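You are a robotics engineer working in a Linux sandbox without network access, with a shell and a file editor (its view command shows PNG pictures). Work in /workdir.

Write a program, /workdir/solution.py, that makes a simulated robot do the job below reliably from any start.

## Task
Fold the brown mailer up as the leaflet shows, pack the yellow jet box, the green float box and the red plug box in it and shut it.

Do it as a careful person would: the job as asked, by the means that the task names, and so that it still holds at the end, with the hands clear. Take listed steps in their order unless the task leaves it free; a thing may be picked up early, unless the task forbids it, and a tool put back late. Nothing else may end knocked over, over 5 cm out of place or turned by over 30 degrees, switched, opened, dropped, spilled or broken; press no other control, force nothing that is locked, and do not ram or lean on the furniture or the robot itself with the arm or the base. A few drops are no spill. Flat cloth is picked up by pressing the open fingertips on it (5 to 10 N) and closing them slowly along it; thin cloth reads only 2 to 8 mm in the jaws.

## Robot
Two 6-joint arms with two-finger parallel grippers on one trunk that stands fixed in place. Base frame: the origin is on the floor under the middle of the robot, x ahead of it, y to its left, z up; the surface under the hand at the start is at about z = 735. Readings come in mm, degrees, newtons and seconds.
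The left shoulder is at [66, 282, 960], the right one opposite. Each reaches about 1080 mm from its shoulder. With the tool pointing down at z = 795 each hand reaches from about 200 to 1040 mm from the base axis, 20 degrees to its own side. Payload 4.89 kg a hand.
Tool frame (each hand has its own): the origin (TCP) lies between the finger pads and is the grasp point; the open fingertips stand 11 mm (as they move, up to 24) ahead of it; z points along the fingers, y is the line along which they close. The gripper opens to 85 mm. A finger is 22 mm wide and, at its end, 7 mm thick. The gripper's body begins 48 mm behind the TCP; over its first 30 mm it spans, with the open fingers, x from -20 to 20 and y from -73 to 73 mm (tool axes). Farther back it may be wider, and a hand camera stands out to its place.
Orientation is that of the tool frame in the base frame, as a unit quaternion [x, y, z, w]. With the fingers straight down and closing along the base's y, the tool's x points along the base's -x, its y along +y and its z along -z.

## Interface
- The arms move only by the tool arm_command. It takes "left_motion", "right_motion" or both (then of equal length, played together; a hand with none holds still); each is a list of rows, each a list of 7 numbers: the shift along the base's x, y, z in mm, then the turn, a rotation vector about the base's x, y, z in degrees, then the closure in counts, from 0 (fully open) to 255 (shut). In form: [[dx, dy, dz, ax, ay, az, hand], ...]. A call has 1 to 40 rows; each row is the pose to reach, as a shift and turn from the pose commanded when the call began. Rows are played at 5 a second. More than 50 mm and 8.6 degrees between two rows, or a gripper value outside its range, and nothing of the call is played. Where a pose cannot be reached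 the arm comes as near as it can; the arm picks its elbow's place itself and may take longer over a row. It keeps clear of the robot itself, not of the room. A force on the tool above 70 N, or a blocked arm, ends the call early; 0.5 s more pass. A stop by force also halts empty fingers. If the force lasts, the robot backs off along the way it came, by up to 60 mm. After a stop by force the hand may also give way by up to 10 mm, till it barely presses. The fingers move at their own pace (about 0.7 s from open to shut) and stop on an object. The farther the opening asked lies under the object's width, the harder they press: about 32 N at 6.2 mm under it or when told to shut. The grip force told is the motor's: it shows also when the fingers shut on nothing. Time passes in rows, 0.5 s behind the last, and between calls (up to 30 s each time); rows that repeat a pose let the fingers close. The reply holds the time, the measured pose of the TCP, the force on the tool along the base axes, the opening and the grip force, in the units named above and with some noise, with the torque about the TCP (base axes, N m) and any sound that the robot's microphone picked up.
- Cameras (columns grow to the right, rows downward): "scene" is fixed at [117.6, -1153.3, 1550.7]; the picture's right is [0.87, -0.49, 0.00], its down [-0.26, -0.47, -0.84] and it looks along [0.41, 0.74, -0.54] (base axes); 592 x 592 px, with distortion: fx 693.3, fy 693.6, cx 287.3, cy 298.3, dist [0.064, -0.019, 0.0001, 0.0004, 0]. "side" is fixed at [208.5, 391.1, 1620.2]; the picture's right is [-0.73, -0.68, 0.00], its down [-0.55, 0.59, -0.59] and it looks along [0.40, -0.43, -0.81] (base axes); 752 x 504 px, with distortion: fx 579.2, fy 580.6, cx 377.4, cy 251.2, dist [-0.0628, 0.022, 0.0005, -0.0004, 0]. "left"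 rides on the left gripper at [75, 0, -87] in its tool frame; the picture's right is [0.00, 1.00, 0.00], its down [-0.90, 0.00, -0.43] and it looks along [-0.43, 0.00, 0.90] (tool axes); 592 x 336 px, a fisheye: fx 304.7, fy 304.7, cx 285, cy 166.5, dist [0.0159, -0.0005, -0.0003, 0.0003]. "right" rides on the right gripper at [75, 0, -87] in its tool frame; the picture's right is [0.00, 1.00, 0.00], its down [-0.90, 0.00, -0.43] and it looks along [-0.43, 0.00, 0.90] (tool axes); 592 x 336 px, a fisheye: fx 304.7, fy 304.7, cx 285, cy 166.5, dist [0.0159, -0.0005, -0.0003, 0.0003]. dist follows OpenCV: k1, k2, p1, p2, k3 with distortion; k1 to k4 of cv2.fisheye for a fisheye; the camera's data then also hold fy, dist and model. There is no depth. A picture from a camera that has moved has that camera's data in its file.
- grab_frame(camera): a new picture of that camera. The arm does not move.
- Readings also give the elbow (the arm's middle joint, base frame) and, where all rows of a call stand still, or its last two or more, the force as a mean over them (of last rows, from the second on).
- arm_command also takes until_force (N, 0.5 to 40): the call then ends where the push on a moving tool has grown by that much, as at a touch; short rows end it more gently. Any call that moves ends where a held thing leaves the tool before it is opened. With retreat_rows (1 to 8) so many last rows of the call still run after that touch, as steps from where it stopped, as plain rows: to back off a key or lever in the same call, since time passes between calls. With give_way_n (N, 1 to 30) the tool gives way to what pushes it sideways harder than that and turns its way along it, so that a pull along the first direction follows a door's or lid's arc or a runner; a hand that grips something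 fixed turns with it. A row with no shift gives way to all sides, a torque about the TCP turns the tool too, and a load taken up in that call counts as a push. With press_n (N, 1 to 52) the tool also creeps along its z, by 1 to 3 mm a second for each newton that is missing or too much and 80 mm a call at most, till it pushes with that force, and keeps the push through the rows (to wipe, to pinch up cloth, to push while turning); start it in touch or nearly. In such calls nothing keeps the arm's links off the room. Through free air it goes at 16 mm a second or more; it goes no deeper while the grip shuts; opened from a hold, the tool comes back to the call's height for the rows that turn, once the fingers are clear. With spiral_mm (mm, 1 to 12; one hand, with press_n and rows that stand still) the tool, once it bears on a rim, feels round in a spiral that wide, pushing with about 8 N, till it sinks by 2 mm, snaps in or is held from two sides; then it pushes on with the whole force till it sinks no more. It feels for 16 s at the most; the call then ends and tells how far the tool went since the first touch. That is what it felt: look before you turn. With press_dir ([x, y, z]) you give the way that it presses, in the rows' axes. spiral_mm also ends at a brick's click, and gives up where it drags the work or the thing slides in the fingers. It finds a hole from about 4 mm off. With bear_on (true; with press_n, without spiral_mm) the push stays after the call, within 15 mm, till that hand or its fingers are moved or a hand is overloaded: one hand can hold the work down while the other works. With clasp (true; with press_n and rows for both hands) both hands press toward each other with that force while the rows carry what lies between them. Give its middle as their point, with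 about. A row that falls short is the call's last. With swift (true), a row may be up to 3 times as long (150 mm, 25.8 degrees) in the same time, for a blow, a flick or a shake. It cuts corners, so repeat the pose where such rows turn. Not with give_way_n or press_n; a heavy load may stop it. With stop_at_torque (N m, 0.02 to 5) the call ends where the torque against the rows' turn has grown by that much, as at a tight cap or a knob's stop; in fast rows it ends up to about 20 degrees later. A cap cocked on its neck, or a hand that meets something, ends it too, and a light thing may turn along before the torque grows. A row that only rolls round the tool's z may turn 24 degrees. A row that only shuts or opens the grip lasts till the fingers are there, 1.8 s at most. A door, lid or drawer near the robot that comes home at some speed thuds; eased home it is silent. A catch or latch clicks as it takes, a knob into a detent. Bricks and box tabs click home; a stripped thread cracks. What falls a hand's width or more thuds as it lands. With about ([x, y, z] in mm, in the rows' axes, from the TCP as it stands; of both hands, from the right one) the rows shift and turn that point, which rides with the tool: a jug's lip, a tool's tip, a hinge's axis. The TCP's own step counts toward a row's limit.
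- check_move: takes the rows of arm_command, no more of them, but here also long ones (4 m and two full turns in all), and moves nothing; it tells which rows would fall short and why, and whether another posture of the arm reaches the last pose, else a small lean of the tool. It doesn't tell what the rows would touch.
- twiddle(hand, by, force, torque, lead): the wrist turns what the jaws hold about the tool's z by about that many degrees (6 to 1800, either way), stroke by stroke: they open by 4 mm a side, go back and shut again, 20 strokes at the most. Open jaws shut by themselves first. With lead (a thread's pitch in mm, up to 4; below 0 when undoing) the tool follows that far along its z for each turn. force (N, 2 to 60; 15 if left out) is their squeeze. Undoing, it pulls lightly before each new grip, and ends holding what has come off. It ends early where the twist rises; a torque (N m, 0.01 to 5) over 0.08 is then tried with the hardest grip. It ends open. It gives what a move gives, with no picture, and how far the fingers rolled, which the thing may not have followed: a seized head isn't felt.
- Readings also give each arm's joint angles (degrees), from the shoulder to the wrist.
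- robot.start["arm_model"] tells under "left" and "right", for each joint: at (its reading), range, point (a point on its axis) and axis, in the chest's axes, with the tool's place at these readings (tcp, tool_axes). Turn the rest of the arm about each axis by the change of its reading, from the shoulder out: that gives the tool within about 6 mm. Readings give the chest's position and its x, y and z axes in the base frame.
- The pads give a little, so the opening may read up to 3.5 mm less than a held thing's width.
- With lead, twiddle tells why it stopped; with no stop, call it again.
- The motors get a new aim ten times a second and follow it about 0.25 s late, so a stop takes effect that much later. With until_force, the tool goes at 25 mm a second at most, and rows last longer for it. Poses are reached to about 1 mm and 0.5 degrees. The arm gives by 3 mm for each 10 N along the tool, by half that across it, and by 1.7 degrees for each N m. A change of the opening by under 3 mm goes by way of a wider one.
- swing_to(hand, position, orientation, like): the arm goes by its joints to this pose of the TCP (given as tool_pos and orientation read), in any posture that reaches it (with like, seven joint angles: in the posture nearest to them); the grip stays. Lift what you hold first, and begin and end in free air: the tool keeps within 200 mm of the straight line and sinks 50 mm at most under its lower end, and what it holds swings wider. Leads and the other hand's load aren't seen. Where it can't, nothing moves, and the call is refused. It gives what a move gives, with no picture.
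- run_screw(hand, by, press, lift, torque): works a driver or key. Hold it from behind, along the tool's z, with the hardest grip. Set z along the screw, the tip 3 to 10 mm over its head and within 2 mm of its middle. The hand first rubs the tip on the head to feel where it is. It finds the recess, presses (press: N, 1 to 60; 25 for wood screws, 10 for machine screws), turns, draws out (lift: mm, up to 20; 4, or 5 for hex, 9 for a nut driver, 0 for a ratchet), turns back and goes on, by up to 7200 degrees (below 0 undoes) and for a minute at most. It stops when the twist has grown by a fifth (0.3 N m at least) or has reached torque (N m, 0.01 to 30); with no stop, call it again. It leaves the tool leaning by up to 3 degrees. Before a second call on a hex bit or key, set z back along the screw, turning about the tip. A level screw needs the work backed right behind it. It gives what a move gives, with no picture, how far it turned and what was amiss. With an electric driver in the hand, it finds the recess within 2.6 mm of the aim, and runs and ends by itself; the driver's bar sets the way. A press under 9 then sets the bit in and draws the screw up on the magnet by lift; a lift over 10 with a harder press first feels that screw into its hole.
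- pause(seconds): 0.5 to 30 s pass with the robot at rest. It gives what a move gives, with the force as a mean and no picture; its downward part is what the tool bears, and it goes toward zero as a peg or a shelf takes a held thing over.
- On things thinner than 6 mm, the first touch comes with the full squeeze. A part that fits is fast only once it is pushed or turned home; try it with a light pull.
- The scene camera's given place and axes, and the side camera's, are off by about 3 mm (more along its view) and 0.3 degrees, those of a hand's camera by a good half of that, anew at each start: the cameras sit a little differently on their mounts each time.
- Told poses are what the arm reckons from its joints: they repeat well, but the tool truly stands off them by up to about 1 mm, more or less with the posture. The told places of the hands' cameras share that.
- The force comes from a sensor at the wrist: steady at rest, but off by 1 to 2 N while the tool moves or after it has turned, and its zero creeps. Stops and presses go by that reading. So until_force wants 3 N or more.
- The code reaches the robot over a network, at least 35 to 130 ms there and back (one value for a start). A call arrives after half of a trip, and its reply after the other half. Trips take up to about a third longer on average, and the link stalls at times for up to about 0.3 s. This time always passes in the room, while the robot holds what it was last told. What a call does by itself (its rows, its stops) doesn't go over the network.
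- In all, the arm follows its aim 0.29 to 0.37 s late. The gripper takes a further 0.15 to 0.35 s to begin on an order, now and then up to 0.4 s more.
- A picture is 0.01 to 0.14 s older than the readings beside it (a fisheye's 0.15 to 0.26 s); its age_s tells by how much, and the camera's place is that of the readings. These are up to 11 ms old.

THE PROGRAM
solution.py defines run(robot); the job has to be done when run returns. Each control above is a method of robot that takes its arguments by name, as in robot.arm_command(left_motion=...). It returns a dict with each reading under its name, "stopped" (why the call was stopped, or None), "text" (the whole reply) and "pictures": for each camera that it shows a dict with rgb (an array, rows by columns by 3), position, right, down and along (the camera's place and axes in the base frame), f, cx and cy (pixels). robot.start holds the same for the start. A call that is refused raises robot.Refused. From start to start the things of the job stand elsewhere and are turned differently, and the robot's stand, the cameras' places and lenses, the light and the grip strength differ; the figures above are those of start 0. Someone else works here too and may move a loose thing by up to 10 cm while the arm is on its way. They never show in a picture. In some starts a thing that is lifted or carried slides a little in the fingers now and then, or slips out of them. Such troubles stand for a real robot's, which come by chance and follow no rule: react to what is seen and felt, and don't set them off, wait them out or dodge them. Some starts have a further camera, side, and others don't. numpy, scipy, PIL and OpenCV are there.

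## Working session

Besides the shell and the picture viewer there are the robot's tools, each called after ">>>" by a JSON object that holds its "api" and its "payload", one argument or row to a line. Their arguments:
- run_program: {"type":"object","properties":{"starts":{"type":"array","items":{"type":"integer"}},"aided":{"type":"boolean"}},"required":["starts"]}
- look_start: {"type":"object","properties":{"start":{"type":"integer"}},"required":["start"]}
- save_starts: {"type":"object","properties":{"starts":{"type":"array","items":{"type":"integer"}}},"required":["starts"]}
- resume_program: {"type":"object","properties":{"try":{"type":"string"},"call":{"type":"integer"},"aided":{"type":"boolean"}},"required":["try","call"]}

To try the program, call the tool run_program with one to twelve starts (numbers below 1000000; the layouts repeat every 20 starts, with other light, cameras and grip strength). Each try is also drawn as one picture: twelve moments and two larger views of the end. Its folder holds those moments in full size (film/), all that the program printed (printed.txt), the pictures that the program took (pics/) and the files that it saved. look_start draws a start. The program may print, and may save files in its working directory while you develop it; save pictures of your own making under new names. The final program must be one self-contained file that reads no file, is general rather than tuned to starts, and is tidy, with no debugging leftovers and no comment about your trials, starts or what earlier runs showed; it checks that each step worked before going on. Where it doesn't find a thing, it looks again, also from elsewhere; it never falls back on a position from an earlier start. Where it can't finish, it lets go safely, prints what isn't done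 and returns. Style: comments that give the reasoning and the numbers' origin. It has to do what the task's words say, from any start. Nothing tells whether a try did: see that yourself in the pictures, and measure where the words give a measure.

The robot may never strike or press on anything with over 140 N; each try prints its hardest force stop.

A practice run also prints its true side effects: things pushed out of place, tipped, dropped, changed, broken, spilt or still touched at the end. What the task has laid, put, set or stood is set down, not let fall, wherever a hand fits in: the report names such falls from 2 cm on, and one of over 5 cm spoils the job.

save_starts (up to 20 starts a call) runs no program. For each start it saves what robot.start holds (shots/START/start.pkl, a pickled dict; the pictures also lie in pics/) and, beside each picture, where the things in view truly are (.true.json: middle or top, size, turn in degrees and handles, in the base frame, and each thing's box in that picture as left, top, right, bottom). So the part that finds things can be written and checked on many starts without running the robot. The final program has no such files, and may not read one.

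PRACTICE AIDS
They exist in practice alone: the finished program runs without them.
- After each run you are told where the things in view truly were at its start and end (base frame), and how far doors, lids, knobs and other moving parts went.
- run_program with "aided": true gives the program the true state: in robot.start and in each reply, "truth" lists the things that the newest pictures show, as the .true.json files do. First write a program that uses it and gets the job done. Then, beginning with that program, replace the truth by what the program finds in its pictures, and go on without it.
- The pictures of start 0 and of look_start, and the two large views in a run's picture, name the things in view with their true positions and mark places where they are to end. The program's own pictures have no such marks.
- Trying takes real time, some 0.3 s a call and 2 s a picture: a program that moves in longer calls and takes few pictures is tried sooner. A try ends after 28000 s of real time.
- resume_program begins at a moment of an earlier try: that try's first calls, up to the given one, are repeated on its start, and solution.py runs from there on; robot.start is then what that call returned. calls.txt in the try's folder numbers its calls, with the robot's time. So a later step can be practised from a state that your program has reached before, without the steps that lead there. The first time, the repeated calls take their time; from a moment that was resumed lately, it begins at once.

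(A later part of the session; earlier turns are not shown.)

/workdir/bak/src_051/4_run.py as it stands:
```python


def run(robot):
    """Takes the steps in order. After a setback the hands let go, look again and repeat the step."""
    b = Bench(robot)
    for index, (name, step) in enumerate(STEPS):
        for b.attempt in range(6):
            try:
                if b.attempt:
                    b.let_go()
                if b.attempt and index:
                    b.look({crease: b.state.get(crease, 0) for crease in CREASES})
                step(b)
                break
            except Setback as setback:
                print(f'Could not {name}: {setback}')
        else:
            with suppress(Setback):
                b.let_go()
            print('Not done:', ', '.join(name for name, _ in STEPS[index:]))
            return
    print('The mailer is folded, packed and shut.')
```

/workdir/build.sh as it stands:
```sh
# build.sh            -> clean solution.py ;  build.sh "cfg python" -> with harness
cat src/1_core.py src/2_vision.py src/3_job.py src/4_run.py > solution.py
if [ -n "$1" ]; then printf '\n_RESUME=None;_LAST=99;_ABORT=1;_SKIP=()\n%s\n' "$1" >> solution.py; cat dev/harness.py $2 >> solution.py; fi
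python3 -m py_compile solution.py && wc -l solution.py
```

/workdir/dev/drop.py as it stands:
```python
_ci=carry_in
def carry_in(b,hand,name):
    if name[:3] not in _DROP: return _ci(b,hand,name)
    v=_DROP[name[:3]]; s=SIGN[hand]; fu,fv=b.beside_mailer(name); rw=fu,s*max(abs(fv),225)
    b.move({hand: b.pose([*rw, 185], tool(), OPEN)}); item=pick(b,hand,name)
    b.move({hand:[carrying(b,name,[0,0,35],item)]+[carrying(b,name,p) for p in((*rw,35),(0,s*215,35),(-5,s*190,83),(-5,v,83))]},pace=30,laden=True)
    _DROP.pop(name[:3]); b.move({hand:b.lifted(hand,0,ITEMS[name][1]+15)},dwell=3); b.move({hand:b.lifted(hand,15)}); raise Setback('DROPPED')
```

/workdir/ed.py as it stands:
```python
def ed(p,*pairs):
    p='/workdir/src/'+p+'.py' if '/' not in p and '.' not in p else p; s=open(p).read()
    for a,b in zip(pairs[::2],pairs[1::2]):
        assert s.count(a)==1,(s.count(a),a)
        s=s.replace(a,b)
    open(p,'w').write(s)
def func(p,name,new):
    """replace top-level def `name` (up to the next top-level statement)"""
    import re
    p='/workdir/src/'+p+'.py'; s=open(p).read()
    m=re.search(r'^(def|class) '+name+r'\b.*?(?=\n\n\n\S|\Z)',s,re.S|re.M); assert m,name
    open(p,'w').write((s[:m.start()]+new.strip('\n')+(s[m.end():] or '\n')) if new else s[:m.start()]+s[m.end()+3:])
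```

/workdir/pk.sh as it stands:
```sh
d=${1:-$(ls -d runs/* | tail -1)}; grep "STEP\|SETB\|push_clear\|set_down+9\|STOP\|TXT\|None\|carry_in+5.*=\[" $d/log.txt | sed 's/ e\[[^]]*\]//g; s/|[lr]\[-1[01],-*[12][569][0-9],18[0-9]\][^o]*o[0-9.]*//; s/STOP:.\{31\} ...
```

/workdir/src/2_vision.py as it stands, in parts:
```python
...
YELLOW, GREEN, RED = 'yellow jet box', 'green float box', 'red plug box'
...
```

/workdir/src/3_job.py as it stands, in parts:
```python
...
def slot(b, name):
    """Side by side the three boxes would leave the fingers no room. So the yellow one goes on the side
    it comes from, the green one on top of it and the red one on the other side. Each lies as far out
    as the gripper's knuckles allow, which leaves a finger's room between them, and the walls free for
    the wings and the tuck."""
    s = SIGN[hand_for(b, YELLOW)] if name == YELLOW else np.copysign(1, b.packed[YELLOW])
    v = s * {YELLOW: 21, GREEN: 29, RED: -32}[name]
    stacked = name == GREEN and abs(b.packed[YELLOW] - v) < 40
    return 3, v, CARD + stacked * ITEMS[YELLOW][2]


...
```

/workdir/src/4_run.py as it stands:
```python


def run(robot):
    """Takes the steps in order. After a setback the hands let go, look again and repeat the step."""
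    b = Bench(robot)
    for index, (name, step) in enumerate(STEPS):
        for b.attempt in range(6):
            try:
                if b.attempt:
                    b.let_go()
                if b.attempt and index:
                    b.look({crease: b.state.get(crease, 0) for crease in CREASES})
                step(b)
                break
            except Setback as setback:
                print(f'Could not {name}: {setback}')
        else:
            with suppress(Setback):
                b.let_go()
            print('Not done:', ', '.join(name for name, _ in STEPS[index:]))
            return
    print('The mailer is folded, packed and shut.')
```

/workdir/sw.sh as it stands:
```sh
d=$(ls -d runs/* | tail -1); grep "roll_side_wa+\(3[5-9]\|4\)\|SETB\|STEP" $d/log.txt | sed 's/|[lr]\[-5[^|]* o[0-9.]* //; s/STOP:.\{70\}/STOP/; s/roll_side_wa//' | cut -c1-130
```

>>> {"api": "resume_program", "payload": {
  "try": "043_start40",
  "call": 197,
  "aided": true
}}

```text
start 40: the program ran to its end; ended at 503 s after 55 calls; force stops 0; side effects: none; picture: runs/053_start40/film.png
truly, at the start (base frame, mm): brown mailer middle [636.0, -62.0, 736.0], turned -79.0 degrees; yellow jet box middle [610.0, 318.0, 743.0], turned 139.0 degrees; brown mailer inside top [640.0, -62.0, 738.0], turned -79.0 degrees; green float box middle [765.0, 219.0, 747.0], turned -18.0 degrees; red plug box middle [721.0, -391.0, 746.0], turned 62.0 degrees; brown mailer right inner wall middle [671.0, -251.0, 736.0], turned to 0.0 degrees (shut 90.0, open 0.0); brown mailer right wall top middle [664.0, -217.0, 736.0], turned to 0.0 degrees (shut 90.0, open 0.0); brown mailer right outer wall middle [658.0, -181.0, 736.0], turned to -0.0 degrees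 (shut 90.0, open 0.0); brown mailer right front ear middle [572.0, -185.0, 736.0], turned to -0.0 degrees (shut 90.0, open 0.0); brown mailer right back ear middle [739.0, -154.0, 736.0], turned to 0.0 degrees (shut 90.0, open 0.0); brown mailer front wall middle [551.0, -78.0, 736.0], turned to 0.0 degrees (shut 90.0, open 0.0); mailer leaflet middle [903.0, -438.0, 868.0], turned -84.0 degrees; brown mailer right lid wing middle [823.0, -130.0, 736.0], turned to 0.0 degrees (shut 90.0, open 0.0); brown mailer left inner wall middle [601.0, 127.0, 736.0], turned to 0.0 degrees (shut 90.0, open 0.0); brown mailer back wall middle [721.0, -46.0, 736.0], turned to -0.0 degrees (shut 90.0, open 0.0); brown mailer left wall top middle [607.0, 92.0, 736.0], turned to 0.0 degrees (shut 90.0, open 0.0)
truly, at the end (base frame, mm): brown mailer middle [607.0, 93.0, 736.0], turned -85.0 degrees; yellow jet box middle [609.0, 114.0, 746.0], turned -175.0 degrees; brown mailer inside top [611.0, 93.0, 738.0], turned -85.0 degrees; green float box middle [609.0, 123.0, 767.0], turned 5.0 degrees; red plug box middle [613.0, 62.0, 749.0], turned 5.0 degrees; brown mailer right lid wing middle [678.0, -3.0, 854.0], turned to 0.4 degrees (shut 90.0, open 0.0); brown mailer left lid wing middle [661.0, 199.0, 854.0], turned to 0.3 degrees (shut 90.0, open 0.0); brown mailer right wall top middle [614.0, 8.0, 801.0], turned to 92.8 degrees (shut 90.0, open 0.0); brown mailer left wall top middle [600.0, 178.0, 801.0], turned to 93.8 degrees (shut 90.0, open 0.0); brown mailer right outer wall middle [615.0, 4.0, 769.0], turned to 89.6 degrees (shut 90.0, open 0.0); brown mailer left outer wall middle [600.0, 181.0, 769.0], turned to 89.6 degrees (shut 90.0, open 0.0); brown mailer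 right inner wall middle [614.0, 12.0, 769.0], turned to 86.5 degrees (shut 90.0, open 0.0); brown mailer left inner wall middle [600.0, 174.0, 769.0], turned to 85.6 degrees (shut 90.0, open 0.0); brown mailer right back ear middle [647.0, 11.0, 769.0], turned to 89.4 degrees (shut 90.0, open 0.0); brown mailer left back ear middle [632.0, 180.0, 769.0], turned to 89.4 degrees (shut 90.0, open 0.0); brown mailer tuck flap middle [669.0, 98.0, 935.0], turned to 10.3 degrees (shut 90.0, open 0.0)
truly, parts that move: brown mailer right inner wall turns from 90 (shut) to 0 (open) degrees: 0 at the start, 0 to 86.5 on the way, 86.5 at the end; brown mailer right wall top turns from 90 (shut) to 0 (open) degrees: 0 at the start, 0 to 92.8 on the way, 92.8 at the end; brown mailer right outer wall turns from 90 (shut) to 0 (open) degrees: -0 at the start, -0 to 89.6 on the way, 89.6 at the end; brown mailer right front ear turns from 90 (shut) to 0 (open) degrees: -0 at the start, -0 to -0 on the way, -0 at the end; brown mailer right back ear turns from 90 (shut) to 0 (open) degrees: 0 at the start, 0 to 89.4 on the way, 89.4 at the end; brown mailer front wall turns from 90 (shut) to 0 (open) degrees: 0 at the start, 0 to 89.7 on the way, 89.7 at the end; brown mailer right lid wing turns from 90 (shut) to 0 (open) degrees: 0 at the start, 0 to 0.4 on the way, 0.4 at the end; brown mailer left inner wall turns from 90 (shut) to 0 (open) degrees: 0 at the start, 0 to 85.6 on the way, 85.6 at the end
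```

```bash
cd /workdir && grep -e STEP -e SETB -e set_down -e "carry_in+9" runs/053_start40/log.txt | sed 's/STOP:.\{70\}/STOP/' | cut -c1-220
```

```text
STEP 9 pack the yellow jet box try 0 call 197 real 1
207 carry_in+9 t=429 |l[3,21,49] e[0.1,0.1,-0.4] F[0,0,0] o44.0 yel=[609,112,791,-175,0]
208 set_down+6 t=432 |l[3,21,5] e[-0.2,0.0,3.0] F[0,0,0] o44.0 |r[-11,-195,184] e[-0.2,-0.1,-0.7] F[-1,1,-1] o84.7 STOP yel=[609,112,747,-175,0]
209 set_down+9 t=434 |l[3,21,5] e[0.0,0.0,0.1] F[0,0,0] o52.2 y=93 yel=[608,114,746,-175,0]
210 set_down+10 t=436 |l[2,21,92] e[-0.5,0.1,0.1] F[0,0,-1] o52.2 
STEP 10 pack the green float box try 0 call 214 real 48
228 carry_in+9 t=464 |l[3,29,53] e[0.4,0.1,0.2] F[0,0,-1] o48.8 gre=[608,123,794,5,0]
229 set_down+6 t=467 |l[3,29,26] e[0.3,0.1,4.0] F[0,0,1] o48.8 |r[-9,-197,185] e[0.4,-0.0,0.4] F[-1,1,-1] o84.7 STOP gre=[608,123,767,5,0]
230 set_down+9 t=468 |l[3,29,26] e[0.0,0.1,-0.1] F[0,0,0] o57.7 
231 set_down+10 t=470 |l[3,29,96] e[0.0,0.2,-0.1] F[0,0,0] o57.7 
STEP 11 pack the red plug box try 0 call 235 real 102
245 carry_in+9 t=494 |r[3,-32,54] e[0.1,0.3,-0.2] F[0,-2,1] o21.8 red=[613,62,794,6,0]
246 set_down+6 t=497 |l[-10,195,184] e[0.0,0.4,-0.6] F[0,-1,0] o85.1 |r[3,-32,9] e[-0.1,0.3,3.3] F[1,1,0] o21.8 STOP yel=[609,114,746,-175,0] gre=[609,123,767,5,0] red=[613,62,749,6,0]
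247 set_down+9 t=499 |r[3,-32,9] e[-0.1,0.0,0.0] F[0,0,0] o28.9 red=[613,62,749,5,0]
248 set_down+10 t=500 |r[2,-32,97] e[-0.5,-0.3,0.5] F[0,0,-1] o28.9 
```

```bash
cd /workdir && python3 - <<'E'
from ed import *
ed('3_job',"{YELLOW: 21, GREEN: 29, RED: -32}","{YELLOW: 18, GREEN: 27, RED: -31}")
E
sh build.sh "_ABORT=6;_LAST=99;_RESUME=('043_start40',9);_DROP={'yel':54}" dev/drop.py
```

```text
1377 solution.py
```

>>> {"api": "resume_program", "payload": {
  "try": "043_start40",
  "call": 197,
  "aided": true
}}

```text
start 40: the program ran to its end; ended at 834 s after 246 calls; force stops 0; side effects: jet kit box was dropped, not set down; yellow jet box was let fall 8 cm into its place; picture: runs/054_start40/film.png
truly, at the start (base frame, mm): brown mailer middle [636.0, -62.0, 736.0], turned -79.0 degrees; yellow jet box middle [610.0, 318.0, 743.0], turned 139.0 degrees; brown mailer inside top [640.0, -62.0, 738.0], turned -79.0 degrees; green float box middle [765.0, 219.0, 747.0], turned -18.0 degrees; red plug box middle [721.0, -391.0, 746.0], turned 62.0 degrees; brown mailer right inner wall middle [671.0, -251.0, 736.0], turned to 0.0 degrees (shut 90.0, open 0.0); brown mailer right wall top middle [664.0, -217.0, 736.0], turned to 0.0 degrees (shut 90.0, open 0.0); brown mailer right outer wall middle [658.0, -181.0, 736.0], turned to -0.0 degrees (shut 90.0, open 0.0); brown mailer right front ear middle [572.0, -185.0, 736.0], turned to -0.0 degrees (shut 90.0, open 0.0); brown mailer right back ear middle [739.0, -154.0, 736.0], turned to 0.0 degrees (shut 90.0, open 0.0); brown mailer front wall middle [551.0, -78.0, 736.0], turned to 0.0 degrees (shut 90.0, open 0.0); mailer leaflet middle [903.0, -438.0, 868.0], turned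 -84.0 degrees; brown mailer right lid wing middle [823.0, -130.0, 736.0], turned to 0.0 degrees (shut 90.0, open 0.0); brown mailer left inner wall middle [601.0, 127.0, 736.0], turned to 0.0 degrees (shut 90.0, open 0.0); brown mailer back wall middle [721.0, -46.0, 736.0], turned to -0.0 degrees (shut 90.0, open 0.0); brown mailer left wall top middle [607.0, 92.0, 736.0], turned to 0.0 degrees (shut 90.0, open 0.0)
truly, at the end (base frame, mm): brown mailer middle [609.0, 89.0, 736.0], turned -85.0 degrees; green float box middle [610.0, 113.0, 762.0], turned 5.0 degrees; red plug box middle [614.0, 60.0, 749.0], turned 5.0 degrees; brown mailer left wall top middle [601.0, 174.0, 801.0], turned to 93.5 degrees (shut 90.0, open 0.0); brown mailer right wall top middle [616.0, 4.0, 801.0], turned to 92.7 degrees (shut 90.0, open 0.0); brown mailer left lid wing middle [598.0, 166.0, 787.0], turned to 88.9 degrees (shut 90.0, open 0.0); brown mailer right lid wing middle [612.0, 13.0, 787.0], turned to 91.0 degrees (shut 90.0, open 0.0); brown mailer left outer wall middle [601.0, 177.0, 769.0], turned to 89.6 degrees (shut 90.0, open 0.0); brown mailer right outer wall middle [617.0, 1.0, 769.0], turned to 89.6 degrees (shut 90.0, open 0.0); brown mailer left inner wall middle [601.0, 170.0, 769.0], turned to 85.9 degrees (shut 90.0, open 0.0); brown mailer left back ear middle [630.0, 177.0, 767.0], turned to 89.5 degrees (shut 90.0, open 0.0); brown mailer lid middle [610.0, 89.0, 811.0], turned to 78.5 degrees (shut 90.0, open 0.0); brown mailer tuck flap middle [558.0, 85.0, 791.0], turned to 99.4 degrees (shut 90.0, open 0.0); brown mailer front wall middle [555.0, 84.0, 769.0], turned to 89.6 degrees (shut 90.0, open 0.0); brown mailer back wall middle [662.0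, 94.0, 769.0], turned to 91.2 degrees (shut 90.0, open 0.0); mailer leaflet middle [903.0, -438.0, 868.0], turned -84.0 degrees
truly, parts that move: brown mailer right inner wall turns from 90 (shut) to 0 (open) degrees: 0 at the start, 0 to 86.6 on the way, 86.6 at the end; brown mailer right wall top turns from 90 (shut) to 0 (open) degrees: 0 at the start, 0 to 92.8 on the way, 92.7 at the end; brown mailer right outer wall turns from 90 (shut) to 0 (open) degrees: -0 at the start, -0 to 89.8 on the way, 89.6 at the end; brown mailer right front ear turns from 90 (shut) to 0 (open) degrees: -0 at the start, -0 to 89.5 on the way, 89.5 at the end; brown mailer right back ear turns from 90 (shut) to 0 (open) degrees: 0 at the start, 0 to 89.5 on the way, 89.5 at the end; brown mailer front wall turns from 90 (shut) to 0 (open) degrees: 0 at the start, 0 to 89.8 on the way, 89.6 at the end; brown mailer right lid wing turns from 90 (shut) to 0 (open) degrees: 0 at the start, 0 to 160.9 on the way, 91 at the end; brown mailer left inner wall turns from 90 (shut) to 0 (open) degrees: 0 at the start, 0 to 85.9 on the way, 85.9 at the end
Could not pack the yellow jet box: DROPPED
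Could not pack the green float box: stopped in row 25 (left hand): the held thing left the tool; the commanded pose is now the measured one
Could not shut the lid: it stands 11 degrees open
Could not shut the lid: it stands 11 degrees open
Could not shut the lid: it stands 10 degrees open
ABORT shut the lid it stands 11 degrees open
```

```bash
cd /workdir && sh pk.sh; grep -A30 "STEP 15" runs/054_start40/log.txt | sed 's/ e\[[^]]*\]//g' | cut -c1-170 | head -40
```

```text
STEP 9 pack the yellow jet box try 0 call 197
208 carry_in+5 t=430 |l[-5,55,85] F[0,0,0] o59.9 yel=[598,145,746,-174,0]
SETBACK pack the yellow jet box DROPPED
STEP 9 pack the yellow jet box try 1 call 219
STEP 10 pack the green float box try 0 call 231
245 carry_in+9 t=480 |l[-1,29,86] F[0,0,0] o0.0  STOP:the held thing l gre=[591,220,747,5,0]
SETBACK pack the green float box stopped in row 25 (left hand): the held thing left the tool; the commanded pose is now the measured one
STEP 10 pack the green float box try 1 call 255
265 push_clear+4 t=503  
269 push_clear+7 t=511 |r[-54,-88,42] F[0,4,-2] o3.0 x=610 y=51 yel=[601,106,747,-174,0]
270 push_clear+10 t=514 |l[-10,5,115] F[2,1,0] o29.6 
271 push_clear+11 t=523 |l[-11,89,6] F[0,-1,0] o29.6 
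272 push_clear+11 t=528 |l[-10,160,6] F[0,1,0] o29.6 gre=[585,294,747,5,0]
273 push_clear+12 t=529 |l[-10,160,96] F[0,0,0] o29.6 
274 push_clear+13 t=531 |r[-54,-49,42] F[-1,-1,8] o3.0 x=608 y=90 yel=[599,144,746,-174,0]
300 set_down+6 t=564 |l[2,27,25] F[1,0,1] o48.8  STOP:he force on the  gre=[607,118,767,5,0]
301 set_down+9 t=566 |l[2,27,25] F[0,0,-1] o57.7 gre=[608,111,762,6,32]
STEP 11 pack the red plug box try 0 call 306
317 set_down+6 t=595  |r[3,-31,10] F[0,0,1] o21.8 STOP: the force on th gre=[608,112,762,6,33] red=[612,61,749,5,0]
318 set_down+9 t=596 |r[3,-31,10] F[0,0,0] o28.9 y=89 yel=[597,145,746,-175,0] gre=[607,116,764,5,44] red=[612,59,749,5,0]
STEP 12 fold the right wing try 0 call 323
STEP 13 fold the left wing try 0 call 334
STEP 14 fold the tuck try 0 call 345
STEP 15 shut the lid try 0 call 356
SETBACK shut the lid it stands 11 degrees open
STEP 15 shut the lid try 1 call 383
SETBACK shut the lid it stands 11 degrees open
STEP 15 shut the lid try 2 call 406
SETBACK shut the lid it stands 10 degrees open
STEP 15 shut the lid try 3 call 429
SETBACK shut the lid it stands 11 degrees open
STEP 15 shut the lid try 0 call 356 real 502
357 hold_ridge+3 t=687 |r[-6,-92,61] F[-3,1,16] o57.0 
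358 shut_lid+19 t=690 |l[40,110,255] F[3,1,-1] o85.1 gre=[610,115,763,5,41]
359 shut_lid+21 t=692 |l[121,0,197] F[3,0,0] o56.2 
360 shut_lid+22 t=694 |l[81,0,157] F[3,0,2] o56.2 yel=[599,146,746,-175,0] T=100 Lid=-10
361 shut_lid+24 t=696 |l[38,0,151] F[3,1,2] o38.9 T=107 Lid=10
362 shut_lid+26 t=701 |l[-22,0,87] F[-2,2,5] o39.2 T=111 B=89 Lid=66
363 shut_lid+27 t=703 |l[-42,0,75] F[4,1,2] o80.3 T=105 Lid=68
364 shut_lid+30 t=706 |l[-42,0,61] F[11,3,17] o83.6 gre=[610,115,763,5,40] T=99 Lid=79
365 shut_lid+31 t=709 |l[-48,0,113] F[3,1,0] o80.3 B=91
366 lift_spread+2 t=710 |r[-6,-92,103] F[0,2,-2] o67.0 
367 look+3 t=714 |l[-10,195,185] F[0,-1,0] o85.1 |r[-10,-195,185] F[0,0,-1] o84.7 
LOOK [39, 40] x-0.5 y+1.0 yaw+0.3 T=95/100 Lfe=83/90 Lbe=85/90 Li=90/86 Rfe=85/90 misfit=0.000
370 look+3 t=716 |l[0,210,70] F[1,-3,0] o40.3 |r[0,-210,70] F[-1,1,-1] o39.6 
LOOK [41, 42] x-0.4 y-0.2 yaw-0.2 T=95/100 Lfe=82/90 Lbe=85/90 Li=90/86 Rfe=84/90 misfit=0.035
373 shut_lid+36 t=718 |l[-10,195,186] F[1,-1,0] o85.1 |r[-10,-195,186] F[-1,0,-1] o85.1 
SETBACK shut the lid it stands 11 degrees open
374 let_go+7 t=720 |l[-10,195,185] F[1,-1,0] o85.1 
375 let_go+9 t=722 |l[-10,213,242] F[1,-1,0] o85.1 
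376 let_go+10 t=723 |l[-10,213,301] F[1,-1,0] o85.1 
377 let_go+7 t=724 |r[-9,-195,186] F[0,0,-1] o85.1 
378 let_go+9 t=726 |r[-9,-213,243] F[0,0,-1] o85.1 
379 let_go+10 t=727 |r[-10,-214,301] F[0,1,-1] o85.1 
380 let_go+13 t=728 |l[9,215,300] F[0,0,0] o85.1 |r[-28,-213,301] F[0,-1,0] o85.1 
381 look+3 t=730 |l[-10,195,185] F[1,-1,0] o85.1 |r[-10,-195,185] F[0,0,0] o85.1 
LOOK [43, 44] x-0.7 y+0.8 yaw+0.3 T=95/100 Lfe=83/90 Lbe=84/90 Li=90/86 Rfe=84/90 misfit=0.000
STEP 15 shut the lid try 1 call 383 real 602
384 hold_ridge+3 t=736 |r[-5,-92,61] F[-3,2,16] o57.0 gre=[610,115,763,5,39]
385 shut_lid+19 t=739 |l[40,110,256] F[3,1,0] o85.1 
386 shut_lid+29 t=741 |l[-41,0,85] F[2,1,0] o80.3 yel=[599,146,747,-175,0]
387 shut_lid+30 t=745 |l[-42,0,61] F[10,2,18] o83.6 yel=[599,146,746,-175,0] gre=[610,115,763,5,38]
388 shut_lid+31 t=747 |l[-47,0,112] F[3,1,0] o80.3 yel=[599,145,747,-175,0] gre=[610,115,763,5,39]
389 lift_spread+2 t=749 |r[-6,-92,103] F[1,2,-2] o67.7 yel=[599,145,746,-175,0]
390 look+3 t=752 |l[-10,195,185] F[0,-1,-1] o85.1 |r[-9,-195,185] F[0,0,-1] o85.1 
LOOK [45, 46] x-0.8 y+1.0 yaw+0.4 Lid=86/78 T=90/99 Lfe=83/90 Lbe=84/90 Li=90/86 Rfe=84/90 misfit=0.005
393 look+3 t=755 |l[1,210,70] F[1,-2,1] o40.0 |r[0,-210,70] F[-1,1,-1] o40.3 
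LOOK [47, 48] x-0.5 y-0.7 yaw-0.2 T=94/99 Lfe=82/90 Lbe=84/90 Li=90/86 Rfe=83/90 misfit=0.035
396 shut_lid+36 t=757 |l[-10,195,186] F[1,-1,0] o85.1 |r[-10,-195,185] F[-1,0,-1] o85.1 
SETBACK shut the lid it stands 11 degrees open
397 let_go+7 t=758 |l[-10,195,185] F[1,0,0] o85.1 
```

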